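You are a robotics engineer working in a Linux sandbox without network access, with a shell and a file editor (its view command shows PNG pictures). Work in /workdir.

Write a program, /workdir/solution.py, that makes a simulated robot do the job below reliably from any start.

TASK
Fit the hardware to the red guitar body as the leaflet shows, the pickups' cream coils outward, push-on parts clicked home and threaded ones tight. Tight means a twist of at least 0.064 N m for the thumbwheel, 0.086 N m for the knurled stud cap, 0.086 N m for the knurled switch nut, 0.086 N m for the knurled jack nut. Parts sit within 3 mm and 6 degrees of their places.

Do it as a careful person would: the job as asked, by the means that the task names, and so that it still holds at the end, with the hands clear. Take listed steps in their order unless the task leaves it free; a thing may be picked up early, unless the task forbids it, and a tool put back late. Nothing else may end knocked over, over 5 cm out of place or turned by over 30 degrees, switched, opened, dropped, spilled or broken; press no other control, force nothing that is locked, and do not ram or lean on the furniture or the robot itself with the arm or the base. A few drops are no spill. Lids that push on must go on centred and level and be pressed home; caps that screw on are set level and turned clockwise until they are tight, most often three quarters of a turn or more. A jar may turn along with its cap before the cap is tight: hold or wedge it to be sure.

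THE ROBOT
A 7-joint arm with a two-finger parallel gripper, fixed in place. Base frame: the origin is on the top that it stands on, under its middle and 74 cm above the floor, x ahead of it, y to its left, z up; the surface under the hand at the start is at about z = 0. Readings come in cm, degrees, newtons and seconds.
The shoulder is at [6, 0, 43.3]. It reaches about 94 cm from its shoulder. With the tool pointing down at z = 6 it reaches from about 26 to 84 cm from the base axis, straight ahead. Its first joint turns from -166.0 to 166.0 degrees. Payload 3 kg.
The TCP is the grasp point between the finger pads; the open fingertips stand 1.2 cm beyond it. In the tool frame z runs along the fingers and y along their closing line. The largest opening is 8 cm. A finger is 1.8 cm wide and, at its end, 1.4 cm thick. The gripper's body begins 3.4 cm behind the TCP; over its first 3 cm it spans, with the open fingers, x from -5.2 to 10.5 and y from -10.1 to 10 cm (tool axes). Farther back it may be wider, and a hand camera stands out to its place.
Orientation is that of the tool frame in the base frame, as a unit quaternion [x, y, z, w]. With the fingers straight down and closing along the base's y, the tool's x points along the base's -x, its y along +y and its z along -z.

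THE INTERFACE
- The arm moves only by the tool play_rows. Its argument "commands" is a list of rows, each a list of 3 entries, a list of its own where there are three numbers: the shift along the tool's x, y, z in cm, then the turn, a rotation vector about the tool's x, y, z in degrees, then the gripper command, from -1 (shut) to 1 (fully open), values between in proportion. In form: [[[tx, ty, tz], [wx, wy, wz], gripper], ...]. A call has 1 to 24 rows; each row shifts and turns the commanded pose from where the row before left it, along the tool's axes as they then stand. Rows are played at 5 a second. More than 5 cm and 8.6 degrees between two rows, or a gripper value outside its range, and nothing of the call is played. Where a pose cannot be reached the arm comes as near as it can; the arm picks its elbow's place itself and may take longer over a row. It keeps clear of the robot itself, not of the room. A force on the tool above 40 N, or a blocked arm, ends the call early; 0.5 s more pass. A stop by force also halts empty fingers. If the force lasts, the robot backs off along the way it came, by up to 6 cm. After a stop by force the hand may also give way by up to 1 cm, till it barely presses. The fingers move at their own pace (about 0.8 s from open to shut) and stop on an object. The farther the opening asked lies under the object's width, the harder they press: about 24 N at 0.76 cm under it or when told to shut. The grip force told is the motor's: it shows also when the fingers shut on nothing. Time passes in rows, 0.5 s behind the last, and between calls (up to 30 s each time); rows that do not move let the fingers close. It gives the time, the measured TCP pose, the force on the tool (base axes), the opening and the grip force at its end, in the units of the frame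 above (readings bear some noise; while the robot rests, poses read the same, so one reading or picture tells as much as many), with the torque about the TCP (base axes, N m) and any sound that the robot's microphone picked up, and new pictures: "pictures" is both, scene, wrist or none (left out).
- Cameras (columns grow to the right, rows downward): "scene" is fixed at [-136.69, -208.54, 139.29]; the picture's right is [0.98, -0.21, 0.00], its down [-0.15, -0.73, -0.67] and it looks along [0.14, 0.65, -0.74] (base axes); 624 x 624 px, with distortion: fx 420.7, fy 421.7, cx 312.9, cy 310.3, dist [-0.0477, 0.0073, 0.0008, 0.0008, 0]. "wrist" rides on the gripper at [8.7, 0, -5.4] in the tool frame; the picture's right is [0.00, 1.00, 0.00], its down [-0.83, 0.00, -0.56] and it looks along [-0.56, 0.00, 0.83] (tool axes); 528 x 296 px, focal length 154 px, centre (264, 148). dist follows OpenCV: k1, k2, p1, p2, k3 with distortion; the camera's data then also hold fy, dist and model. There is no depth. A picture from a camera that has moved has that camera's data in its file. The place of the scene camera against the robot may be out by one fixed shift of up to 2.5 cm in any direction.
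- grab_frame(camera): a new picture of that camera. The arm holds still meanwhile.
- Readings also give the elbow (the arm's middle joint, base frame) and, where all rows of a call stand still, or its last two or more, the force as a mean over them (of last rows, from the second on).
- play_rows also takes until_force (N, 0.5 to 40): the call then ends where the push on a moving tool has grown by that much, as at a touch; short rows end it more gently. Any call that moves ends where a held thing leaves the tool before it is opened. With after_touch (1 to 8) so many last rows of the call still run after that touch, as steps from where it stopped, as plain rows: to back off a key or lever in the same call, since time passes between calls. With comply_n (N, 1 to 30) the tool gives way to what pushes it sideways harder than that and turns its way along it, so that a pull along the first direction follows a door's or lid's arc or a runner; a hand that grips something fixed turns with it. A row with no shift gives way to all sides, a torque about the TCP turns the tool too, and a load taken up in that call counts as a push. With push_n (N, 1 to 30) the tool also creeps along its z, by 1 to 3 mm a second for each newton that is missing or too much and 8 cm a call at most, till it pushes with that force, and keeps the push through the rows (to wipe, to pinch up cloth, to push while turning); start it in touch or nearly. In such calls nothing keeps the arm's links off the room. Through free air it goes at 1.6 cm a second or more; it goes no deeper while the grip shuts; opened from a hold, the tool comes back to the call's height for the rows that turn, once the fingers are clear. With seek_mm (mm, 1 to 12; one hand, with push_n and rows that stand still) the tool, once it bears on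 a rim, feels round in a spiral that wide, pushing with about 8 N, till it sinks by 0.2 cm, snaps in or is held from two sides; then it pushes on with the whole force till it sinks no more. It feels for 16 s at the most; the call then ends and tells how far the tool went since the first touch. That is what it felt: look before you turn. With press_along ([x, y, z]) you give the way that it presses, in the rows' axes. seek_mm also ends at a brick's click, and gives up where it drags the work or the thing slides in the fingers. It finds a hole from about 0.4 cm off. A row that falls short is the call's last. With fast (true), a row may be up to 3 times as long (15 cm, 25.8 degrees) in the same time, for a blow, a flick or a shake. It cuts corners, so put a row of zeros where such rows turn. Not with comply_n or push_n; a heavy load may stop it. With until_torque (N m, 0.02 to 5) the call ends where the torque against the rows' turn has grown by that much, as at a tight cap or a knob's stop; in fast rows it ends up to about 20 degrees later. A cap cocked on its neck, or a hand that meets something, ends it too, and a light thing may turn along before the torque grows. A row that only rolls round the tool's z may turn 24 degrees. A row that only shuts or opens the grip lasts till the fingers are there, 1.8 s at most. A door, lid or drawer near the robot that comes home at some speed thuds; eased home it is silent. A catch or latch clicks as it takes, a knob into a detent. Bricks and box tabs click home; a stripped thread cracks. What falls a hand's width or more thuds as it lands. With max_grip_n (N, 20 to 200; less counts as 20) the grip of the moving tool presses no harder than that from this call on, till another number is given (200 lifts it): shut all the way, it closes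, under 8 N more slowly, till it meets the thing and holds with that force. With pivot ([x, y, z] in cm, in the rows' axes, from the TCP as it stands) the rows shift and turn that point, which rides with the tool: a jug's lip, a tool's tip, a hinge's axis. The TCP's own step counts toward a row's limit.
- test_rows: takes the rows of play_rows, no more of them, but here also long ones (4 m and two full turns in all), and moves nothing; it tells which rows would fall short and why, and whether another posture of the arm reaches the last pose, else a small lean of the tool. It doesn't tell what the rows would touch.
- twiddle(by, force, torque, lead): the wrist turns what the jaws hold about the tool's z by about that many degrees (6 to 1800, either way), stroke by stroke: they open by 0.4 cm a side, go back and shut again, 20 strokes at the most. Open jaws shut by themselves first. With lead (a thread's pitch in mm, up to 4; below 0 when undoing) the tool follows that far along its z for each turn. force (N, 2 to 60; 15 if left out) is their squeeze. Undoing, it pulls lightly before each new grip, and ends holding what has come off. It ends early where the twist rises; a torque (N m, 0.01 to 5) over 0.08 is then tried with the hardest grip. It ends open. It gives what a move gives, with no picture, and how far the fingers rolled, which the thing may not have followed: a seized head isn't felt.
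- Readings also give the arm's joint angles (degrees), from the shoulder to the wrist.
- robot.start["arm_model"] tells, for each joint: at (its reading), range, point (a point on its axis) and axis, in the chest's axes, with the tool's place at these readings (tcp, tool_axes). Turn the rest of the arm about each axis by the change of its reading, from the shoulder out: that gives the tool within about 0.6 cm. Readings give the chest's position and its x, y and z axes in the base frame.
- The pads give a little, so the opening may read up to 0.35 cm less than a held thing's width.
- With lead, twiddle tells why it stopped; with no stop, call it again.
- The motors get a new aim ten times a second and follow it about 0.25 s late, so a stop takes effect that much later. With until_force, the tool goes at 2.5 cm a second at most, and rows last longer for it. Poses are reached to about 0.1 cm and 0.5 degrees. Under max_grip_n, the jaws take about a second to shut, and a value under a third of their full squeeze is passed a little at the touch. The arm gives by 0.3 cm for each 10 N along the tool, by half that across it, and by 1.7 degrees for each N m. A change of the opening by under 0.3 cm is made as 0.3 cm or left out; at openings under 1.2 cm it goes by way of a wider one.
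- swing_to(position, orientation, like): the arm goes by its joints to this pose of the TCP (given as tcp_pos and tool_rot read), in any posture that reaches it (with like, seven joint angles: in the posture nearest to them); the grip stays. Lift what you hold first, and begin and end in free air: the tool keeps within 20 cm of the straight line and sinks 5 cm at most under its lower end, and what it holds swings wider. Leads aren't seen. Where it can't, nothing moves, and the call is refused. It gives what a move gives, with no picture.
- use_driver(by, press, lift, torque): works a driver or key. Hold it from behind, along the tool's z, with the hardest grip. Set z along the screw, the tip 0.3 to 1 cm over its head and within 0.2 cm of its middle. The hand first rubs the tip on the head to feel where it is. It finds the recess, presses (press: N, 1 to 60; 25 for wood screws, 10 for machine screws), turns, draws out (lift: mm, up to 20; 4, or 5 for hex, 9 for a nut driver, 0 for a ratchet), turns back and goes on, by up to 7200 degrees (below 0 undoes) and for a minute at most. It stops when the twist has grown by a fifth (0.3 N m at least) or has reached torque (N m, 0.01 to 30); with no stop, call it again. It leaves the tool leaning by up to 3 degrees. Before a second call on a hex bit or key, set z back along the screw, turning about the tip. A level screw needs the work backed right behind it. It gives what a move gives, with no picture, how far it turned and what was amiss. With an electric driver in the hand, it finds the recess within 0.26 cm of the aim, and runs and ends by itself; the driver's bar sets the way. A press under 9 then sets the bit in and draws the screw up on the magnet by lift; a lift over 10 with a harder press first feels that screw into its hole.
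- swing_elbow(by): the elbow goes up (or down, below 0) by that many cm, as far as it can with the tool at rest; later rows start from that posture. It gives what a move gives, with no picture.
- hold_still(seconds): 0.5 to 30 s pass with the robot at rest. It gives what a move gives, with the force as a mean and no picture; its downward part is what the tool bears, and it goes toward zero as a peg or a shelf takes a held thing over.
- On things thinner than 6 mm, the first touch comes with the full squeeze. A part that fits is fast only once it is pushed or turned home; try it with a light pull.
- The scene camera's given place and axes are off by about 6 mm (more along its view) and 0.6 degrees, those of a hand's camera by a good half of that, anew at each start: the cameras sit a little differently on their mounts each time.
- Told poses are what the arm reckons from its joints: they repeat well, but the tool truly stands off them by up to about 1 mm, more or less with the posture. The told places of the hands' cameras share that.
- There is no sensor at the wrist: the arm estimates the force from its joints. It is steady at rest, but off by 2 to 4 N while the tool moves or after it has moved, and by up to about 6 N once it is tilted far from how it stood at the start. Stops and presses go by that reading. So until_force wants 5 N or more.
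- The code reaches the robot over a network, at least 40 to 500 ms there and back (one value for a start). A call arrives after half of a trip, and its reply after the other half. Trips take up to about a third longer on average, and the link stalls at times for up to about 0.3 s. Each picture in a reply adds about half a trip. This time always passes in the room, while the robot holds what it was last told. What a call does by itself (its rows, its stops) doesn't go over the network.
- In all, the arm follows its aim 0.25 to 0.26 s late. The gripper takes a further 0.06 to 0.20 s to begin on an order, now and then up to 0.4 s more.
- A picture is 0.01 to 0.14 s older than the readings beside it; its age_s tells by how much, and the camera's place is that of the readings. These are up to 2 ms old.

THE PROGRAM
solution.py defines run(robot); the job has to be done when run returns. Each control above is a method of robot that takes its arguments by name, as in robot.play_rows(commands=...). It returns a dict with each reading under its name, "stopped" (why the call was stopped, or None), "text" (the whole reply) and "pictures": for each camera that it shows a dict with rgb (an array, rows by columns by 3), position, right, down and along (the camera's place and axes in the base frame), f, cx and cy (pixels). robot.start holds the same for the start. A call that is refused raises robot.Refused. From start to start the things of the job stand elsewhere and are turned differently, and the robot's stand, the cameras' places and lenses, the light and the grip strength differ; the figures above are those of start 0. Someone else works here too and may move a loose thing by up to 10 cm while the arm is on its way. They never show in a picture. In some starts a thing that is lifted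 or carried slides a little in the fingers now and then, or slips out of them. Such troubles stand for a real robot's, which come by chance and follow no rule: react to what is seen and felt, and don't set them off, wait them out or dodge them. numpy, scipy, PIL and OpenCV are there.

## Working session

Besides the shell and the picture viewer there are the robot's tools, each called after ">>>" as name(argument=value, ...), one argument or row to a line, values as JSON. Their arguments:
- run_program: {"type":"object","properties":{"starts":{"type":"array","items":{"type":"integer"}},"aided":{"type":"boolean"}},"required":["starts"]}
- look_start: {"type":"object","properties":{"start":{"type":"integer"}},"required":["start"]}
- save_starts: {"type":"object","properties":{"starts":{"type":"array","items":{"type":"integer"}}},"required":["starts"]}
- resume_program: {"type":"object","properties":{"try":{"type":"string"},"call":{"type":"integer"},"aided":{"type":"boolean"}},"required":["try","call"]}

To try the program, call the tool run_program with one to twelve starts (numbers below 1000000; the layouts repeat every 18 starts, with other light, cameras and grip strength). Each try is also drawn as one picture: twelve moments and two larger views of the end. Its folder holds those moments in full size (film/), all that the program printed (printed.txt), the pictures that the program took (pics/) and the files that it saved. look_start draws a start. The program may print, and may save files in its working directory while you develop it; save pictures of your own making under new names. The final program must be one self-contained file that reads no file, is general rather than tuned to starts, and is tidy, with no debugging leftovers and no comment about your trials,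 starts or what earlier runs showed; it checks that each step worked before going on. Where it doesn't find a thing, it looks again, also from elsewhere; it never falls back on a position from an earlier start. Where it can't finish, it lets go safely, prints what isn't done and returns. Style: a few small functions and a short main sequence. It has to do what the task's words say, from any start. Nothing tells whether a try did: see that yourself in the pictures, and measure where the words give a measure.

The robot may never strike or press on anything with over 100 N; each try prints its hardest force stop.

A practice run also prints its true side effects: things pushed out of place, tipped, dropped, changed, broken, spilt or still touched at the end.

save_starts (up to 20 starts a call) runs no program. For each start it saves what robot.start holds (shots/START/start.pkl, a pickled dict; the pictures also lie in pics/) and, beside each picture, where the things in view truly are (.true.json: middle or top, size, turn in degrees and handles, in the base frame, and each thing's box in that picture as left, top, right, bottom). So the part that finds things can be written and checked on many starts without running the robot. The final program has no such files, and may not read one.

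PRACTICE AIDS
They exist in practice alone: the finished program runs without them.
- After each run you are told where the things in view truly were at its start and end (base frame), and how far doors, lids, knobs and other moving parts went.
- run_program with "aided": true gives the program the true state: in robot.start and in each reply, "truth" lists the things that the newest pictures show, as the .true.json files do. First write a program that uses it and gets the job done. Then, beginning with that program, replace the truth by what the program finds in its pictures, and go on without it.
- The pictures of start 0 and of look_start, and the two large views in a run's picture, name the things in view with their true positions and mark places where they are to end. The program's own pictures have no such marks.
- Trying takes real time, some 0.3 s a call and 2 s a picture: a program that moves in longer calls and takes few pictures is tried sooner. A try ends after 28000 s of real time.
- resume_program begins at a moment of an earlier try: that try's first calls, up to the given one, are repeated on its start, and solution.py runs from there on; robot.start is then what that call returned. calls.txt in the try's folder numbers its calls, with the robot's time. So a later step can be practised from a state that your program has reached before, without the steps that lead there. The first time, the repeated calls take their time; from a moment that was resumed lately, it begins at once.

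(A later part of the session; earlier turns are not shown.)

```bash
cd /workdir/dev; ls; wc -l src/*; cat build.py
```

```text
E.pkl
S.py
base0.py
base1.py
base2.py
bodyortho.npy
build.py
ed.py
fit.py
kin.py
lay.py
layouts.py
leaf.py
leaf2.py
m1.py
m2.py
m3.py
m4.py
map.py
scenes.pkl
show.sh
src
t.py
t2.py
t3.py
t4.py
t5.py
t6.py
t7.py
t8.py
truth.json
util.py
x008.npy
   66 src/dev_hooks.py
  146 src/p1_geometry.py
  156 src/p2_models.py
  219 src/p3_vision.py
  141 src/p4_scene.py
  162 src/p5_arm.py
  203 src/p6_planner.py
  318 src/p7_job.py
 1411 total
"""build.py [final] [stop=N] [resume=RUN:STEP] [extra=FILE]"""
import sys,glob,re,pickle
opt=dict((a.split('=')+[1])[:2] for a in sys.argv[1:])
s=''.join(open(f).read() for f in sorted(glob.glob('/workdir/dev/src/p[0-9]*.py')))
if 'final' in opt:
    s=re.sub(r'^( *)if not dbg_resume\(fitter\):\n((?:\1    .*\n)+)',lambda m:re.sub(r'^    ','',m[2],flags=re.M),s,flags=re.M)
    s=re.sub(r'^ *dbg\w*\(.*\n','',s,flags=re.M)
    assert 'dbg' not in s
else:
    state=None
    if 'resume' in opt:
        run,step=opt['resume'].split(':');d=glob.glob(f'/workdir/runs/{run}*')[0];state=pickle.load(open(d+'/states.pkl','rb'))[int(step)];print('resume',d.split('/')[-1],'call',state['calls'])
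    s+=f"\n\nSTOP_AT, RESUME = {opt.get('stop',99)}, {state!r}\n"
    if 'extra' in opt: s+=open(opt['extra']).read()
    s+=open('/workdir/dev/src/dev_hooks.py').read()
compile(s,'solution','exec');open('/workdir/solution.py','w').write(s);print(s.count('\n'),'lines')
```

```bash
cd /workdir/dev; cat src/p7_job.py
```

```text
# ---------------------------------------------------------------- the work

class Fitter:
    """Does the steps of the job, and keeps what it has learnt about the room and the camera."""

    def __init__(self, robot):
        self.arm, self.scene = Arm(robot), Scene()
        self.grey, self.mount, self.surveys, self.empty_views = None, np.zeros(6), 0, []

    def look(self):
        view = self.arm.view()
        view.mount = self.mount
        if self.grey is not None:
            view.classify(self.grey)
        return view

    def travel(self, goal, joints=None):
        """Bring the hand to a pose: straight if that is near and clear, else over everything by the joints."""
        arm, scene, points = self.arm, self.scene, self.arm.points()
        if joints is None:
            options, strain = postures(goal)
            if not len(options):
                raise Trouble("the arm cannot take that pose")
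            joints = options[strain.argmin()]
        near, line = nearest_posture(goal, arm.joints), between(arm.pose, goal, 1)
        if (near is not None and np.abs(near - joints).max() < 35 and len(line) < 14
                and gap(scene, line, points, steep=3) > min(gap(scene, line[[0, -1]], points, steep=3) - .1, .5)):
            return arm.move(goal, 2)
        leave, posture, arrive = route(scene, arm.pose, arm.joints, goal, joints, points)
        arm.follow(leave)
        arm.swing(posture)
        arm.follow(arrive)

    def look_round(self, poses):
        """Views from those of the poses that the arm can get to."""
        views = []
        for pose in poses:
            try:
                self.travel(pose)
                views.append(self.look())
            except Trouble as trouble:
                print(f"One viewpoint is left out: {trouble}.")
        return views

    def survey(self):
        """Find everything on the table: first from on high, then from closer by. The viewpoints differ each time."""
        scene, shift = self.scene, (0, 17, 8)[self.surveys % 3]
        self.surveys += 1
        self.arm.open(8)
        self.travel(viewpoint(heading(self.arm.pose[:2, 3] - SHOULDER[:2]), 33, 30, -34))
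        views = self.look_round([viewpoint(azimuth - shift, 33, 30, -34) for azimuth in range(90, -110, -39)]
                                + [viewpoint(azimuth + shift, 45, 38, -12) for azimuth in range(-90, 90, 34)])
        if self.grey is None:
            self.grey = table_colour(views)
            for view in views:
                view.classify(self.grey)
        scene.find_furniture(views)
        self.mount = self.mount if self.mount.any() else views[0].mount
        closer = self.look_round(close_viewpoints(scene, shift))
        views += [scene.shade(view) for view in closer + self.empty_views[-4:]]
        scene.find_parts(views, [kind for kind, _ in STEPS[len(scene.steps_done):]])
        dbg("survey", self.mount, len(views), len(scene.loose), report(scene))

    def calibrate(self):
        """Measure how the camera sits on the hand, by rolling the hand over the body."""
        arm, scene = self.arm, self.scene
        way = best(way_to(scene, scene.body.pose @ at(0, y, 13) @ spin @ pointing_down(), 7, rise=.1, sweep=240, plays=(1,))
                   for y in (-4, 0, 4) for spin in spins(45))
        if not way:
            raise Trouble("the hand has no room over the body")
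        self.travel(way.contact, way.joints)
        views = [self.look()]
        for _ in range(3):
            arm.swing(arm.joints + np.eye(7)[6] * 80)
            views.append(self.look())
        result = fit(views, BODY, scene.body.pose, (1, 1, .05, .1, .1, 15), mount_freedom=MOUNT_PLAY)
        dbg("calibrate", result.mount, result.pose[:3, 3], rotation_vector(result.pose), round(result.support, 2), result.spread)
        if result.support < .3:
            raise Trouble("the guitar body is not where it was")
        self.mount, scene.body.pose = result.mount, flat(result.pose)

    def move_body(self, goal):
        """Take the body by the web between its cavities, and ease it to a new pose."""
        arm, scene, web = self.arm, self.scene, at(np.mean(CAVITIES), 0, 4.55, 90)
        for _ in range(4):
            way = best(way_to(scene, scene.body.pose @ web @ spin @ pointing_down(), 7.2, scene.body, 4.5, plays=(.4,))
                       for spin in spins(180))
            if not way:
                raise Trouble("the hand has no room to move the body")
            arm.open(way.opening)
            self.travel(way.hover, way.joints)
            self.find_body(self.look(), web)
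            error = inv(scene.body.pose) @ goal
            dbg("body to go", error[:2, 3], heading(error[:2, 0]))
            if norm(error[:2, 3]) < .4 and abs(heading(error[:2, 0])) < 2:
                return
            contact = min(scene.body.pose @ web @ spins(180) @ pointing_down(), key=lambda pose: norm(pose - way.contact))
            arm.move(at(z=4.5) @ contact)
            arm.reach(contact)
            arm.pinch(6.25, .3)
            hold = inv(scene.body.pose) @ arm.pose
            arm.drag(between(scene.body.pose, goal, 9, 1.2) @ hold)
            scene.body.pose = flat(arm.pose @ inv(hold))
            arm.open(8)
            arm.rise(4.5)

    def find_body(self, view, seat):
        if not self.scene.follow_body(view, seat):
            raise Trouble("the guitar body is not where it was")

    def approach(self, kind, seat):
        """Bring the open hand over a part of this kind, making sure by sight of where it lies."""
        arm, scene = self.arm, self.scene
        things = [thing for thing in scene.loose if thing.kind is kind]
        if not things:
            raise Trouble(f"the {kind.name} is not in sight")
        plan = plan_step(scene, things, seat)
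        for _ in range(3):
            arm.open(plan.take.opening)
            self.travel(*vantage(scene, plan.take))
            view = self.look()
            if not scene.find_again(view, plan.thing):
                self.empty_views.append(view)
                break
            plan = plan_step(scene, [plan.thing], seat)
            dbg("plan", kind.name, round(plan.cost, 1), plan.final, plan.take.contact[:3, 3], plan.take.contact[:3, 2], plan.take.opening)
            arm.open(plan.take.opening)
            self.travel(plan.take.hover, plan.take.joints)
            view = self.look()
            dbg("hover like", round(likeness([view], kind, plan.thing.pose), 2), "support", round((r := fit([view], kind, plan.thing.pose)).support, 2), (r.pose - plan.thing.pose)[:2, 3])
            if shows(view, plan.thing):
                return plan
        raise Trouble(f"the {kind.name} is not where it was")

    def take(self, plan):
        arm, scene = self.arm, self.scene
        arm.settle(plan.take.hover)
        arm.reach(plan.take.contact)
        try:
            arm.pinch(plan.grip.width, .14 if plan.final else .5)
        except Trouble:
            arm.open(plan.take.opening)
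            raise
        x, _, z = (inv(arm.pose) @ plan.take.contact)[:3, 3]
        arm.load = Thing(plan.thing.kind, at(x, 0, z) @ inv(plan.grip.pose))
        scene.loose.remove(plan.thing)
        if plan.thing.pose[2, 3] == PEG_TOP:
            scene.pegs.append(plan.thing)
        arm.move(plan.take.hover, .7)

    def put_down(self, way):
        """Set what the hand holds on the table."""
        arm, load = self.arm, self.arm.load
        self.travel(way.hover, way.joints)
        arm.feel(way.contact)
        self.scene.loose.append(Thing(load.kind, flat(arm.pose @ load.pose)))
        arm.open(way.opening)
        arm.move(way.hover, 1)

    def fetch(self, kind, seat):
        """Get a part into the hand, with a grip that suits its seat; one that lies awkwardly is moved first."""
        for _ in range(3):
            plan = self.approach(kind, seat)
            self.take(plan)
            if plan.final:
                return plan.place
            self.put_down(plan.place)
        raise Trouble(f"the {kind.name} cannot be gripped the right way")

    def aim(self, way, seat):
        """See how the part lies in the fingers and where its seat is; give the pose that puts the one over the other."""
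        arm, load, view = self.arm, self.arm.load, self.look()
        result = fit([view], load.kind, arm.pose @ load.pose, HELD, frame=arm.pose)
        dbg("held", (inv(arm.pose) @ result.pose - load.pose)[:3, 3], rotation_vector(inv(arm.pose) @ result.pose @ inv(load.pose)), "support", round(result.support, 2), "spread", result.spread[:6], off(load.kind, result.pose))
        if result.support > .35:
            load.pose = inv(arm.pose) @ result.pose
        view.hide(apply(arm.pose, corners(load)))
        self.find_body(view, seat)
        part, goal = way.contact @ load.pose @ inv(load.kind.upend), self.scene.body.pose @ seat
        keyed = load.kind.period > 15 and load.kind is not TIP
        yaw = wrap(heading(goal[:2, 0]) - heading(part[:2, 0]), load.kind.period) * keyed
        return at(*goal[:2, 3], 0, yaw) @ at(*-part[:2, 3]) @ way.contact

    def place(self, way, seat):
        """Set the part in the hand on its seat and let go; tell whether it clicked home."""
        arm, kind, clicked = self.arm, self.arm.load.kind, False
        dropped = way.hover[2, 3] - way.contact[2, 3] < HOVER - seat[2, 3] - kind.rest - .05
        self.travel(way.hover, way.joints)
        for _ in range(3):
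            contact = self.aim(way, seat)
            hover = at(z=way.hover[2, 3] - contact[2, 3]) @ contact
            arm.settle(hover)
            touched = arm.feel(at(z=0 if dropped else -.5) @ contact)
            dbg("touch", kind.name, touched, dropped, (arm.pose - contact)[:3, 3])
            if arm.pose[2, 3] > contact[2, 3] + .28:
                clicked = arm.press(9, seek_mm=3)
                dbg("sought", (arm.pose - contact)[:3, 3])
            if -.35 < arm.pose[2, 3] - contact[2, 3] < .28:
                break
            arm.move(hover, 1)
        else:
            raise Trouble(f"the {kind.name} does not go onto its seat")
        if not dropped and not clicked:
            clicked = arm.press(kind.click or 5)
            dbg("pressed", clicked, (arm.pose - contact)[:3, 3])
        arm.open(way.opening)
        arm.move(hover, 1)
        return clicked

    def tighten(self, kind, seat):
        """Turn a threaded part down until it bears the torque twice running."""
        arm, scene = self.arm, self.scene
        contacts = scene.body.pose @ seat @ at(z=kind.twist_at) @ spins(15) @ pointing_down()
        ways = [way._replace(cost=way.cost + abs(way.joints[4]) / 50 - sweep / 10) for contact, sweep in product(contacts, (175, 0))
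                if (way := way_to(scene, contact, 2 * kind.radius, sweep=sweep, plays=(.85,)))]
        if not (way := best(ways)):
            raise Trouble(f"the hand has no room to turn the {kind.name}")
        arm.open(way.opening)
        self.travel(way.hover, way.joints)
        self.find_body(self.look(), seat)
        contact = at(*(scene.body.pose @ seat - way.contact)[:2, 3]) @ way.contact
        arm.settle(at(z=3) @ contact)
        arm.reach(contact)
        turns, held, tight = 0, False, False
        while not tight and turns < kind.turns + 2.5:
            arm.settle(contact)
            rolled, stopped = arm.twist(120 if held else 700, kind.torque * (1.3 if turns < kind.turns + 1 else 1.05))
            turns, held, tight = turns + max(rolled, 20) / 360, stopped, held and stopped and rolled < 20
            dbg("twist", rolled, stopped, round(heading((inv(contact) @ arm.pose)[:2, 0])), (arm.pose - contact)[:3, 3])
            if norm((arm.pose - contact)[:2, 3]) > .1:  # the body has been dragged a little
                self.find_body(self.look(), seat)
                contact = at(*(scene.body.pose @ seat - contact)[:2, 3]) @ contact
            arm.follow([contact @ turn(Z, heading((inv(contact @ turn(Z, 60)) @ arm.pose)[:2, 0]) / 2 + 30)])
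        dbg("turns", kind.name, round(turns, 2), tight)
        arm.rise(3)
        if not tight:
            raise Trouble(f"the {kind.name} does not get tight")

    def click_home(self, kind, seat):
        arm, scene = self.arm, self.scene
        height = apply(kind.upend, kind.points)[:, 2].max()
        ways = [(grip.cost, way_to(scene, scene.body.pose @ seat @ spin @ grip.pose, kind.span, plays=(0,)))
                for grip in grips(kind.span, height, pitches=LEANS) for spin in spins(180 if kind.span else 30)]
        way = best(way._replace(cost=way.cost + cost) for cost, way in ways if way)
        if not way:
            raise Trouble(f"the hand has no room to press the {kind.name}")
        arm.open(way.opening)
        self.travel(way.hover, way.joints)
        arm.feel(way.contact)
        dbg("click touch", (arm.pose - way.contact)[:3, 3])
        clicked = arm.press(kind.click)
        dbg("click", clicked, (arm.pose - way.contact)[:3, 3])
        sunk = arm.pose[2, 3] < way.contact[2, 3] + kind.rest / 3
        arm.move(way.hover, 1)
        if not clicked and not sunk:
            raise Trouble(f"the {kind.name} does not click home")

    def is_seated(self, kind, seat):
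        """Look whether a part sits on its seat."""
        scene = self.scene
        way = next(filter(None, (way_to_place(scene, kind, seat, grip) for grip in kind.grips)))
        self.arm.open(way.opening)
        self.travel(*vantage(scene, way))
        view = self.look()
        due = scene.body.pose @ seat @ kind.upend
        result = fit([view], kind, due, (.3, .3, .2, 0, 0, 5))
        dbg("seated", kind.name, (inv(due) @ result.pose)[:3, 3], round(heading((inv(due) @ result.pose)[:2, 0]), 1), "support", round(result.support, 2), "like", round(likeness([view], kind, result.pose), 2), off(kind, due))
        return True

    def recover(self):
        """Get the hand empty and clear, and look over the table again."""
        arm, scene = self.arm, self.scene
        if arm.load:
            held = Thing(arm.load.kind, arm.pose @ arm.load.pose)
            grip = Grip(inv(arm.load.pose), arm.opening, 0)
            self.put_down(way_to_put_down(scene, held, grip, held.kind.grips[0]))
        arm.rise(3)
        self.survey()

    def do_step(self, kind, seat):
        """Fit one part, trying again where something goes wrong."""
        for tries_left in range(3, -1, -1):
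            try:
                clicked = self.place(self.fetch(kind, seat), seat)
                if kind.turns:
                    self.tighten(kind, seat)
                if kind.click and not clicked:
                    self.click_home(kind, seat)
                if not self.is_seated(kind, seat):
                    raise Trouble(f"the {kind.name} is not on its seat")
                return self.scene.steps_done.append((kind, seat))
            except Trouble as trouble:
                if not tries_left:
                    raise
                print(f"Trying again: {trouble}.")
                dbg("TROUBLE", trouble)
                self.recover()


def run(robot):
    fitter = Fitter(robot)
    try:
        if not dbg_resume(fitter):
            fitter.survey()
            fitter.calibrate()
        for kind, seat in STEPS[len(fitter.scene.steps_done):]:
            dbg_step(fitter, kind)
            if len(fitter.scene.steps_done) == 6 and (goal := place_for_body(fitter.scene)) is not None:
                fitter.move_body(goal)
            fitter.do_step(kind, seat)
        print("All the hardware is fitted.")
    except Trouble as trouble:
        left = ", ".join(kind.name for kind, _ in STEPS[len(fitter.scene.steps_done):])
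        print(f"Stopped: {trouble}. Not fitted: {left}.")
    fitter.travel(viewpoint(heading(fitter.scene.body.pose[:2, 3] - SHOULDER[:2]), 33, 30, -34))
    dbg(fitter.look() and "end")
```

```bash
cd /workdir/dev; cat src/p1_geometry.py src/p2_models.py
```

```text
"""Fits the hardware to the red guitar body, in the order of the leaflet.

Lengths are in cm and angles in degrees. A pose is a 4x4 matrix, in the base frame unless said otherwise.
"""
from collections import namedtuple
from dataclasses import dataclass, field
from functools import lru_cache
from itertools import product

import cv2
import numpy as np
from scipy.interpolate import CubicSpline
from scipy.ndimage import gaussian_filter1d
from scipy.optimize import linear_sum_assignment
from scipy.spatial import cKDTree
from scipy.spatial.transform import Rotation

inv, norm = np.linalg.inv, np.linalg.norm


class Trouble(Exception):
    """Something did not go as it should; the step may be tried again."""


# ---------------------------------------------------------------- geometry

X, Y, Z = range(3)


def turn(axis, degrees):
    """Turn about one axis; an array of angles gives an array of poses."""
    angle = np.radians(degrees)
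    pose = np.tile(np.eye(4), np.shape(angle) + (1, 1))
    i, j = (axis + 1) % 3, (axis + 2) % 3
    pose[..., i, i] = pose[..., j, j] = np.cos(angle)
    pose[..., j, i], pose[..., i, j] = np.sin(angle), -np.sin(angle)
    return pose


def at(x=0.0, y=0.0, z=0.0, yaw=0.0):
    pose = turn(Z, yaw)
    pose[:3, 3] = x, y, z
    return pose


def motion(values):
    """Pose of a shift (three numbers) and a rotation vector (three more)."""
    pose = at(*values[:3])
    pose[:3, :3] = Rotation.from_rotvec(values[3:6], degrees=True).as_matrix()
    return pose


def rotation_vector(pose):
    return Rotation.from_matrix(pose[:3, :3]).as_rotvec(degrees=True)


def apply(pose, points):
    return np.asarray(points) @ pose[:3, :3].T + pose[:3, 3]


def unit(vectors):
    return vectors / norm(vectors, axis=-1, keepdims=True)


def wrap(degrees, period=360):
    return (degrees + period / 2) % period - period / 2


def heading(vector):
    return np.degrees(np.arctan2(vector[1], vector[0]))


def lattice(*axes):
    return np.stack(np.meshgrid(*axes, indexing="ij"), -1)


def raised(xy, z):
    return np.concatenate([xy, np.broadcast_to(z, xy.shape[:-1])[..., None]], -1)


def flat(pose):
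    """The pose on the table that lies under this one."""
    return at(*pose[:2, 3], 0, heading(pose[:2, 0]))


def between(start, goal, step, degrees=8):
    """Poses on the straight way from one pose to another, at most `step` and `degrees` apart."""
    shift, twist = goal[:3, 3] - start[:3, 3], rotation_vector(inv(start) @ goal)
    shares = np.linspace(0, 1, 2 + int(max(norm(shift) / step, norm(twist) / degrees)))
    return np.array([at(*shift * share) @ start @ motion([0, 0, 0, *twist * share]) for share in shares])


def pointing_down(pitch=0.0):
    """Fingers down and closing along y, the camera looking along +x; a negative pitch raises the camera."""
    return turn(Y, 180 - pitch)


class Block(namedtuple("Block", "x y half_x half_y radius bottom top colour")):
    """An upright prism with rounded corners. One without a colour is a hole in those before it."""

    def outside(self, xy):
        """Signed distance from the rim, seen from above."""
        excess = np.abs(xy - (self.x, self.y)) - (self.half_x - self.radius, self.half_y - self.radius)
        return norm(np.maximum(excess, 0), axis=-1) + np.minimum(excess.max(-1), 0) - self.radius

    def rim(self):
        """Points along the rim, anticlockwise."""
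        angles = np.radians(np.arange(3, 366, 6))
        outward = np.c_[np.cos(angles), np.sin(angles)]
        corners = np.sign(outward) * (self.half_x - self.radius, self.half_y - self.radius)
        return evenly(corners + self.radius * outward + (self.x, self.y))


class Slab:
    """An upright prism with a smooth outline through the given points."""

    def __init__(self, points, bottom, top, colour):
        self.bottom, self.top, self.colour = bottom, top, colour
        knots = np.r_[0, np.cumsum(norm(np.diff(points, axis=0), axis=1) ** 0.5)]
        curve = CubicSpline(knots, points)(np.linspace(0, knots[-1], 600))
        self.outline = evenly(np.vstack([curve, curve[:1]]), 500)
        self.tree = cKDTree(self.outline)
        self.outward = unit(np.roll(self.outline, -1, 0) - np.roll(self.outline, 1, 0))[:, ::-1] * (1, -1)

    def outside(self, xy):
        distance, nearest = self.tree.query(xy)
        return distance * np.sign(((xy - self.outline[nearest]) * self.outward[nearest]).sum(-1))

    def rim(self):
        return self.outline[::2]


def evenly(loop, count=None):
    """Evenly spaced points along a line that ends where it began."""
    length = np.r_[0, np.cumsum(norm(np.diff(loop, axis=0), axis=1))]
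    places = np.linspace(0, length[-1], count or int(np.clip(length[-1] / 0.15, 12, 90)), endpoint=False)
    return np.stack([np.interp(places, length, column) for column in loop.T], 1)


def disc(radius, bottom, top, colour, x=0.0, y=0.0):
    return Block(x, y, radius, radius, radius, bottom, top, colour)


def hole(radius, top, x=0.0, y=0.0):
    return disc(radius, top, top, None, x, y)


# ---------------------------------------------------------------- the things

TABLE, RED, WOOD, BRASS, ORANGE, CREAM, CHROME, BLACK = range(8)
LIGHT, PALE = 8, 9  # all but TABLE and BLACK; BRASS, CREAM or CHROME
TINTS = np.array([  # log brightness, red over green and green over blue, each relative to the table
    (0, 0, 0), (-.18, .68, .06), (.03, .29, .40), (.1, .27, .76), (-.04, .53, .58), (.56, .1, .26),
    (.6, .03, .05), (-.68, .04, .05)])
BOARD_TOP, PEG_TOP, BODY_TOP = 0.8, 1.7, 4.2
FINGERTIP = 1.2

# The tool's pose in the frame of the part. With `aside`, the hand stands off to one side and the jaws sweep the part in.
Grip = namedtuple("Grip", "pose width cost aside", defaults=[0.0])


@dataclass(eq=False)
class Kind:
    """A thing as it lies at rest: the origin is under its middle."""
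    name: str
    blocks: list
    period: int = 360                  # it looks the same after this turn
    grips: list = field(default_factory=list)
    pegged: bool = False               # it waits on the pegs of a board
    drop: float = 0.0                  # it may be let go this far over its seat
    rest: float = 0.0                  # how far over its seat it stands before it is pushed or turned home
    turns: int = 0                     # length of its thread
    torque: float = 0.0                # twist that counts as tight, N m
    twist_at: float = 0.0              # height of the TCP over its seat for the last turns
    click: float = 0.0                 # push that clicks it home, N
    span: float = 0.0                  # opening at which the fingertips press on it
    upend: np.ndarray = field(default_factory=lambda: np.eye(4))  # its frame, seen from its seat
    hull: np.ndarray = None            # points that span its silhouette, if it has no flat face on top

    def __post_init__(self):
        self.solids = [block for block in self.blocks if block.colour is not None]
        self.points = np.vstack([raised(block.rim()[::2], z) for block in self.solids for z in (block.bottom, block.top)])
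        self.radius, self.height = norm(self.points[:, :2], axis=1).max(), self.points[:, 2].max()


@dataclass(eq=False)
class Thing:
    kind: Kind
    pose: np.ndarray


def grips(width, sole, x=0.0, y=0.0, yaw=0.0, pitches=(0,), cost=0.0):
    """Ways to pinch a part at (x, y), with the lowest edge of the fingers `sole` over its foot."""
    ways = []
    for pitch in pitches:
        tool = pointing_down(pitch) @ at(-.6 * np.clip(pitch / 45, -1, 1), 0, -.8)
        lowest = apply(tool, [(-.9, 0, FINGERTIP), (.9, 0, FINGERTIP)])[:, 2].min()
        ways.append(Grip(at(x, y, sole - lowest, yaw) @ tool, width, cost + abs(pitch) / 10))
    return ways


@lru_cache(None)
def rough_grips(kind):
    """Further ways to get hold of a part in an awkward place, good only for moving it; the easiest first."""
    ways = []
    for yaw in np.arange(0, 360, 7.5 if kind.radius < 2 else 90):
        long, width, _ = np.ptp(apply(at(yaw=-yaw), kind.points), axis=0)
        room = min(3.6 - width / 2, 2.8)
        for along, aside in product((0, -1, 1), (0, -.5, .5, -1, 1)):
            x, y = at(yaw=yaw)[:2, 0] * along * np.clip(long / 2 - 1.3, .5, 4)
            ways += [way._replace(aside=aside * room) for way in
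                     grips(width, min(kind.height / 10, .15), x, y, yaw, (0, 25, -25, -45, -52),
                           cost=2 * abs(along) + abs(aside * room) + 2 * (kind is TIP) * width) if room > 0]
    return sorted(ways, key=lambda way: way.cost)


def lying(profile, lean):
    """Pose and surface points of a turned shape, given as (height, radius) pairs, that lies on its side."""
    length, radius = np.max(profile, axis=0)
    pose = at(z=radius * 0.92) @ turn(Y, 90 - lean) @ at(z=-length / 2)
    spins = turn(Z, np.arange(0, 360, 15))
    return pose, apply(pose, np.vstack([spins[:, :3, :3] @ (r, 0, z) for z, r in profile]))


LEANS = (0, -15, 15, -30, -45)


def on_peg(width, below):
    """Grips that reach below a part while it is on its peg, and grips for when it lies flat."""
    return grips(width, -below, pitches=(0, 15)) + grips(width, .03, pitches=(0, 15), cost=2)


WHEEL = Kind("thumbwheel", [disc(.88, 0, .4, BRASS), hole(.25, .4)], 15, on_peg(1.75, .5),
             pegged=True, rest=.4, turns=6, torque=.064, twist_at=1.05)
TAILPIECE = Kind("tailpiece", [Block(0, 0, 5, .85, .85, 0, .8, CHROME), hole(.35, .8, -4.1), hole(.35, .8, 4.1),
                               Block(0, 0, 3, .8, .1, .8, 1.4, CHROME)], 180, grips(1.7, .15, pitches=LEANS))
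CAP = Kind("stud cap", [disc(.8, 0, 1.05, CHROME), disc(.68, 1.05, 1.25, CHROME)], 15,
           grips(1.55, .4) + grips(1.55, .1, pitches=LEANS[1:]), rest=.33, turns=3, torque=.086, twist_at=1.92)
BRIDGE = Kind("bridge", [Block(0, 0, 4.3, .6, .6, 0, .7, PALE), hole(.24, .7, -3.7), hole(.24, .7, 3.7),
                         Block(0, 0, 3.1, .6, .1, .7, 1.0, PALE), Block(0, 0, 3.05, .22, .05, 1.0, 1.25, PALE)],
              180, grips(1.2, .15, pitches=LEANS))
PICKUP = Kind("pickup", [Block(-.95, 0, .95, 3.45, .95, 0, 2.3, BLACK), Block(.95, 0, .95, 3.45, .95, 0, 2.3, CREAM)]
              + [disc(.27, 2.3, 2.3, CHROME, -.95, y) for y in np.arange(-2.5, 3)], 360,
              [way for yaw in range(0, 360, 90) for way in grips(3.8 if yaw % 180 else 6.9, 1.4, yaw=yaw, pitches=LEANS[:3])],
              drop=.6)
RING = Kind("pickup ring", [Block(0, 0, 2.3, 4.45, .4, 0, .7, CREAM), Block(0, 0, 1.93, 3.5, .1, .7, .7, None)], 180,
            grips(.9, .3, y=-3.98) + grips(.9, .3, y=3.98), pegged=True, drop=.75, rest=.05, click=30, span=7.2)
DISC = Kind("switch disc", [disc(1.7, 0, .2, CREAM), hole(.62, .2)], 15, on_peg(3.35, .2), pegged=True, drop=.3)
SWITCH_NUT = Kind("switch nut", [disc(.98, 0, .6, BRASS), hole(.6, .6)], 15, on_peg(1.95, .3),
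                  pegged=True, rest=.52, turns=6, torque=.086, twist_at=1.38)
JACK_PLATE = Kind("jack plate", [Block(0, 0, 1.8, 1.8, .5, 0, .2, BLACK), hole(.5, .2)], 90, on_peg(3.6, .2),
                  pegged=True, drop=.3)
JACK_NUT = Kind("jack nut", [disc(.83, 0, .6, CHROME), hole(.5, .6)], 15, on_peg(1.7, .3),
                pegged=True, rest=.52, turns=6, torque=.086, twist_at=1.38)
CONTROL_PLATE = Kind("control plate", [Block(0, 0, 7.9, 1.7, 1.7, 0, .2, CHROME)]
                     + [hole(.48, .2, x) for x in (-6, -2, 2, 6)], 180,
                     [way for x in (0, -4, 4, -6, 6) for way in grips(3.4, -.2, x, cost=abs(x) / 4)
                      + grips(3.4, .03, x, cost=3 + abs(x) / 4)], pegged=True, drop=.8)
CREAM_KNOB, BLACK_KNOB = (
    Kind(name, [disc(1.2, 0, 1.2, colour), disc(1.1, 1.2, 1.4, colour), disc(.7, 1.4, 1.4, BRASS)], 15,
         grips(2.4, .7) + grips(2.4, .45, pitches=LEANS[1:]), rest=.7, click=14)
    for name, colour in (("cream knob", CREAM), ("black knob", BLACK)))
TIP_AT_REST, TIP_HULL = lying([(0, .37), (1.15, .5), (1.7, .27)], 5)
TIP = Kind("switch tip", [Block(0, 0, .85, .48, .4, 0, .95, ORANGE)], 360,
           [Grip(at(.3, 0, .52) @ pointing_down(-50) @ at(.6, 0, -.9), 1.0, 0)],
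           rest=.55, click=14, upend=inv(TIP_AT_REST), hull=TIP_HULL)

POSTS, STUDS = [(-5.91, 3.7), (-5.91, -3.7)], [(-10.51, 4.1), (-10.51, -4.1)]
SWITCH, JACK, CAVITIES = (15.09, 9.95), (-16.7, 6.6), (-1.53, 8.69)
CONTROLS = at(-8.72, -10.84, BODY_TOP, 8)
SHAFTS = [tuple(apply(CONTROLS, (x, 0, 0))[:2]) for x in (-6, -2, 2, 6)]
OUTLINE = [
    (19.0, 2.9), (17.9, 3.7), (16.9, 5.5), (17.73, 7.35), (20.48, 8.96), (21.52, 10.95), (20.16, 12.55), (16.25, 13.64),
    (11.04, 12.58), (6.38, 11.06), (1.75, 11.78), (-3.2, 14.66), (-9.1, 16.24), (-14.51, 15.21), (-18.44, 11.92),
    (-20.73, 6.88), (-21.41, .07), (-20.44, -6.79), (-18.15, -11.87), (-14.37, -15.13), (-9.42, -16.26), (-3.53, -14.91),
    (.65, -12.15), (4.86, -10.69), (9.48, -11.71), (13.57, -12.65), (17.19, -11.63), (18.18, -10.36), (17.62, -8.67),
    (15.69, -7.67), (14.41, -6.09), (15.28, -4.18), (17.7, -3.68), (19.1, -2.9)]
BODY = Kind("guitar body", [Slab(OUTLINE, 0, BODY_TOP, RED)]
            + [Block(x, 0, 2, 3.55, .3, BODY_TOP, BODY_TOP, None) for x in CAVITIES]
            + [Block(16.3, 0, 4, 2.75, .4, BODY_TOP, BODY_TOP, None)])
FITTINGS = Kind("fittings of the body", [disc(.45, BODY_TOP, 6.2, CHROME, *xy) for xy in POSTS + STUDS]
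                + [disc(.45, BODY_TOP, 5.4, BRASS, *xy) for xy in SHAFTS]
                + [disc(.6, BODY_TOP, 6.35, CHROME, *SWITCH), disc(.5, BODY_TOP, 5.05, CHROME, *JACK)]
                + [disc(.8, 1.4, 2.8, CHROME, *xy) for xy in ((-22, 0), (22.1, 10.8))])
BOARD = Kind("parts board", [Block(0, 0, 8, 8.5, .05, 0, BOARD_TOP, LIGHT)], 180)
LEAFLET_FOOT = Kind("leaflet", [Block(0, 0, 21, 7, .1, 0, 0, LIGHT)], 180)
LEAFLET = Kind("leaflet", [Block(0, 8.8 + z * .29, 22.5, 11.2 - z * .29, .1, z - 2, z, LIGHT) for z in range(2, 30, 2)],
               hull=np.array([(x, z * .577, z) for x in (-21, 21) for z in (0, 26.4)]))
STAND = Kind("robot stand", [disc(11, 0, 7, BLACK), Block(-2.42, 4.3, 17.08, 17.4, .1, 7, 10, BLACK),
                             Block(6, 0, 10.4, 9.6, 9.6, 10, 30, BLACK)])

SEARCH_ORDER = ([CONTROL_PLATE], [RING], [PICKUP], [TAILPIECE, BRIDGE], [DISC], [JACK_PLATE],
                [CREAM_KNOB, BLACK_KNOB, WHEEL, SWITCH_NUT, TIP, CAP, JACK_NUT])
STEPS = (  # what the leaflet shows: each part with its seat in the frame of the body
    [(WHEEL, at(*xy, 4.7)) for xy in POSTS] + [(TAILPIECE, at(STUDS[0][0], 0, 4.6, 90))]
    + [(CAP, at(*xy, 5.4)) for xy in STUDS] + [(BRIDGE, at(POSTS[0][0], 0, 5.1, 90))]
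    + [(PICKUP, at(CAVITIES[0], 0, 2.9, 180)), (PICKUP, at(CAVITIES[1], 0, 2.9))]
    + [(RING, at(x, 0, BODY_TOP)) for x in CAVITIES]
    + [(DISC, at(*SWITCH, BODY_TOP)), (SWITCH_NUT, at(*SWITCH, 4.4)), (TIP, at(*SWITCH, 5.45))]
    + [(JACK_PLATE, at(*JACK, BODY_TOP)), (JACK_NUT, at(*JACK, 4.4)), (CONTROL_PLATE, CONTROLS)]
    + [(kind, at(*xy, 4.6)) for kind, xy in zip((CREAM_KNOB, BLACK_KNOB) * 2, SHAFTS)])
```

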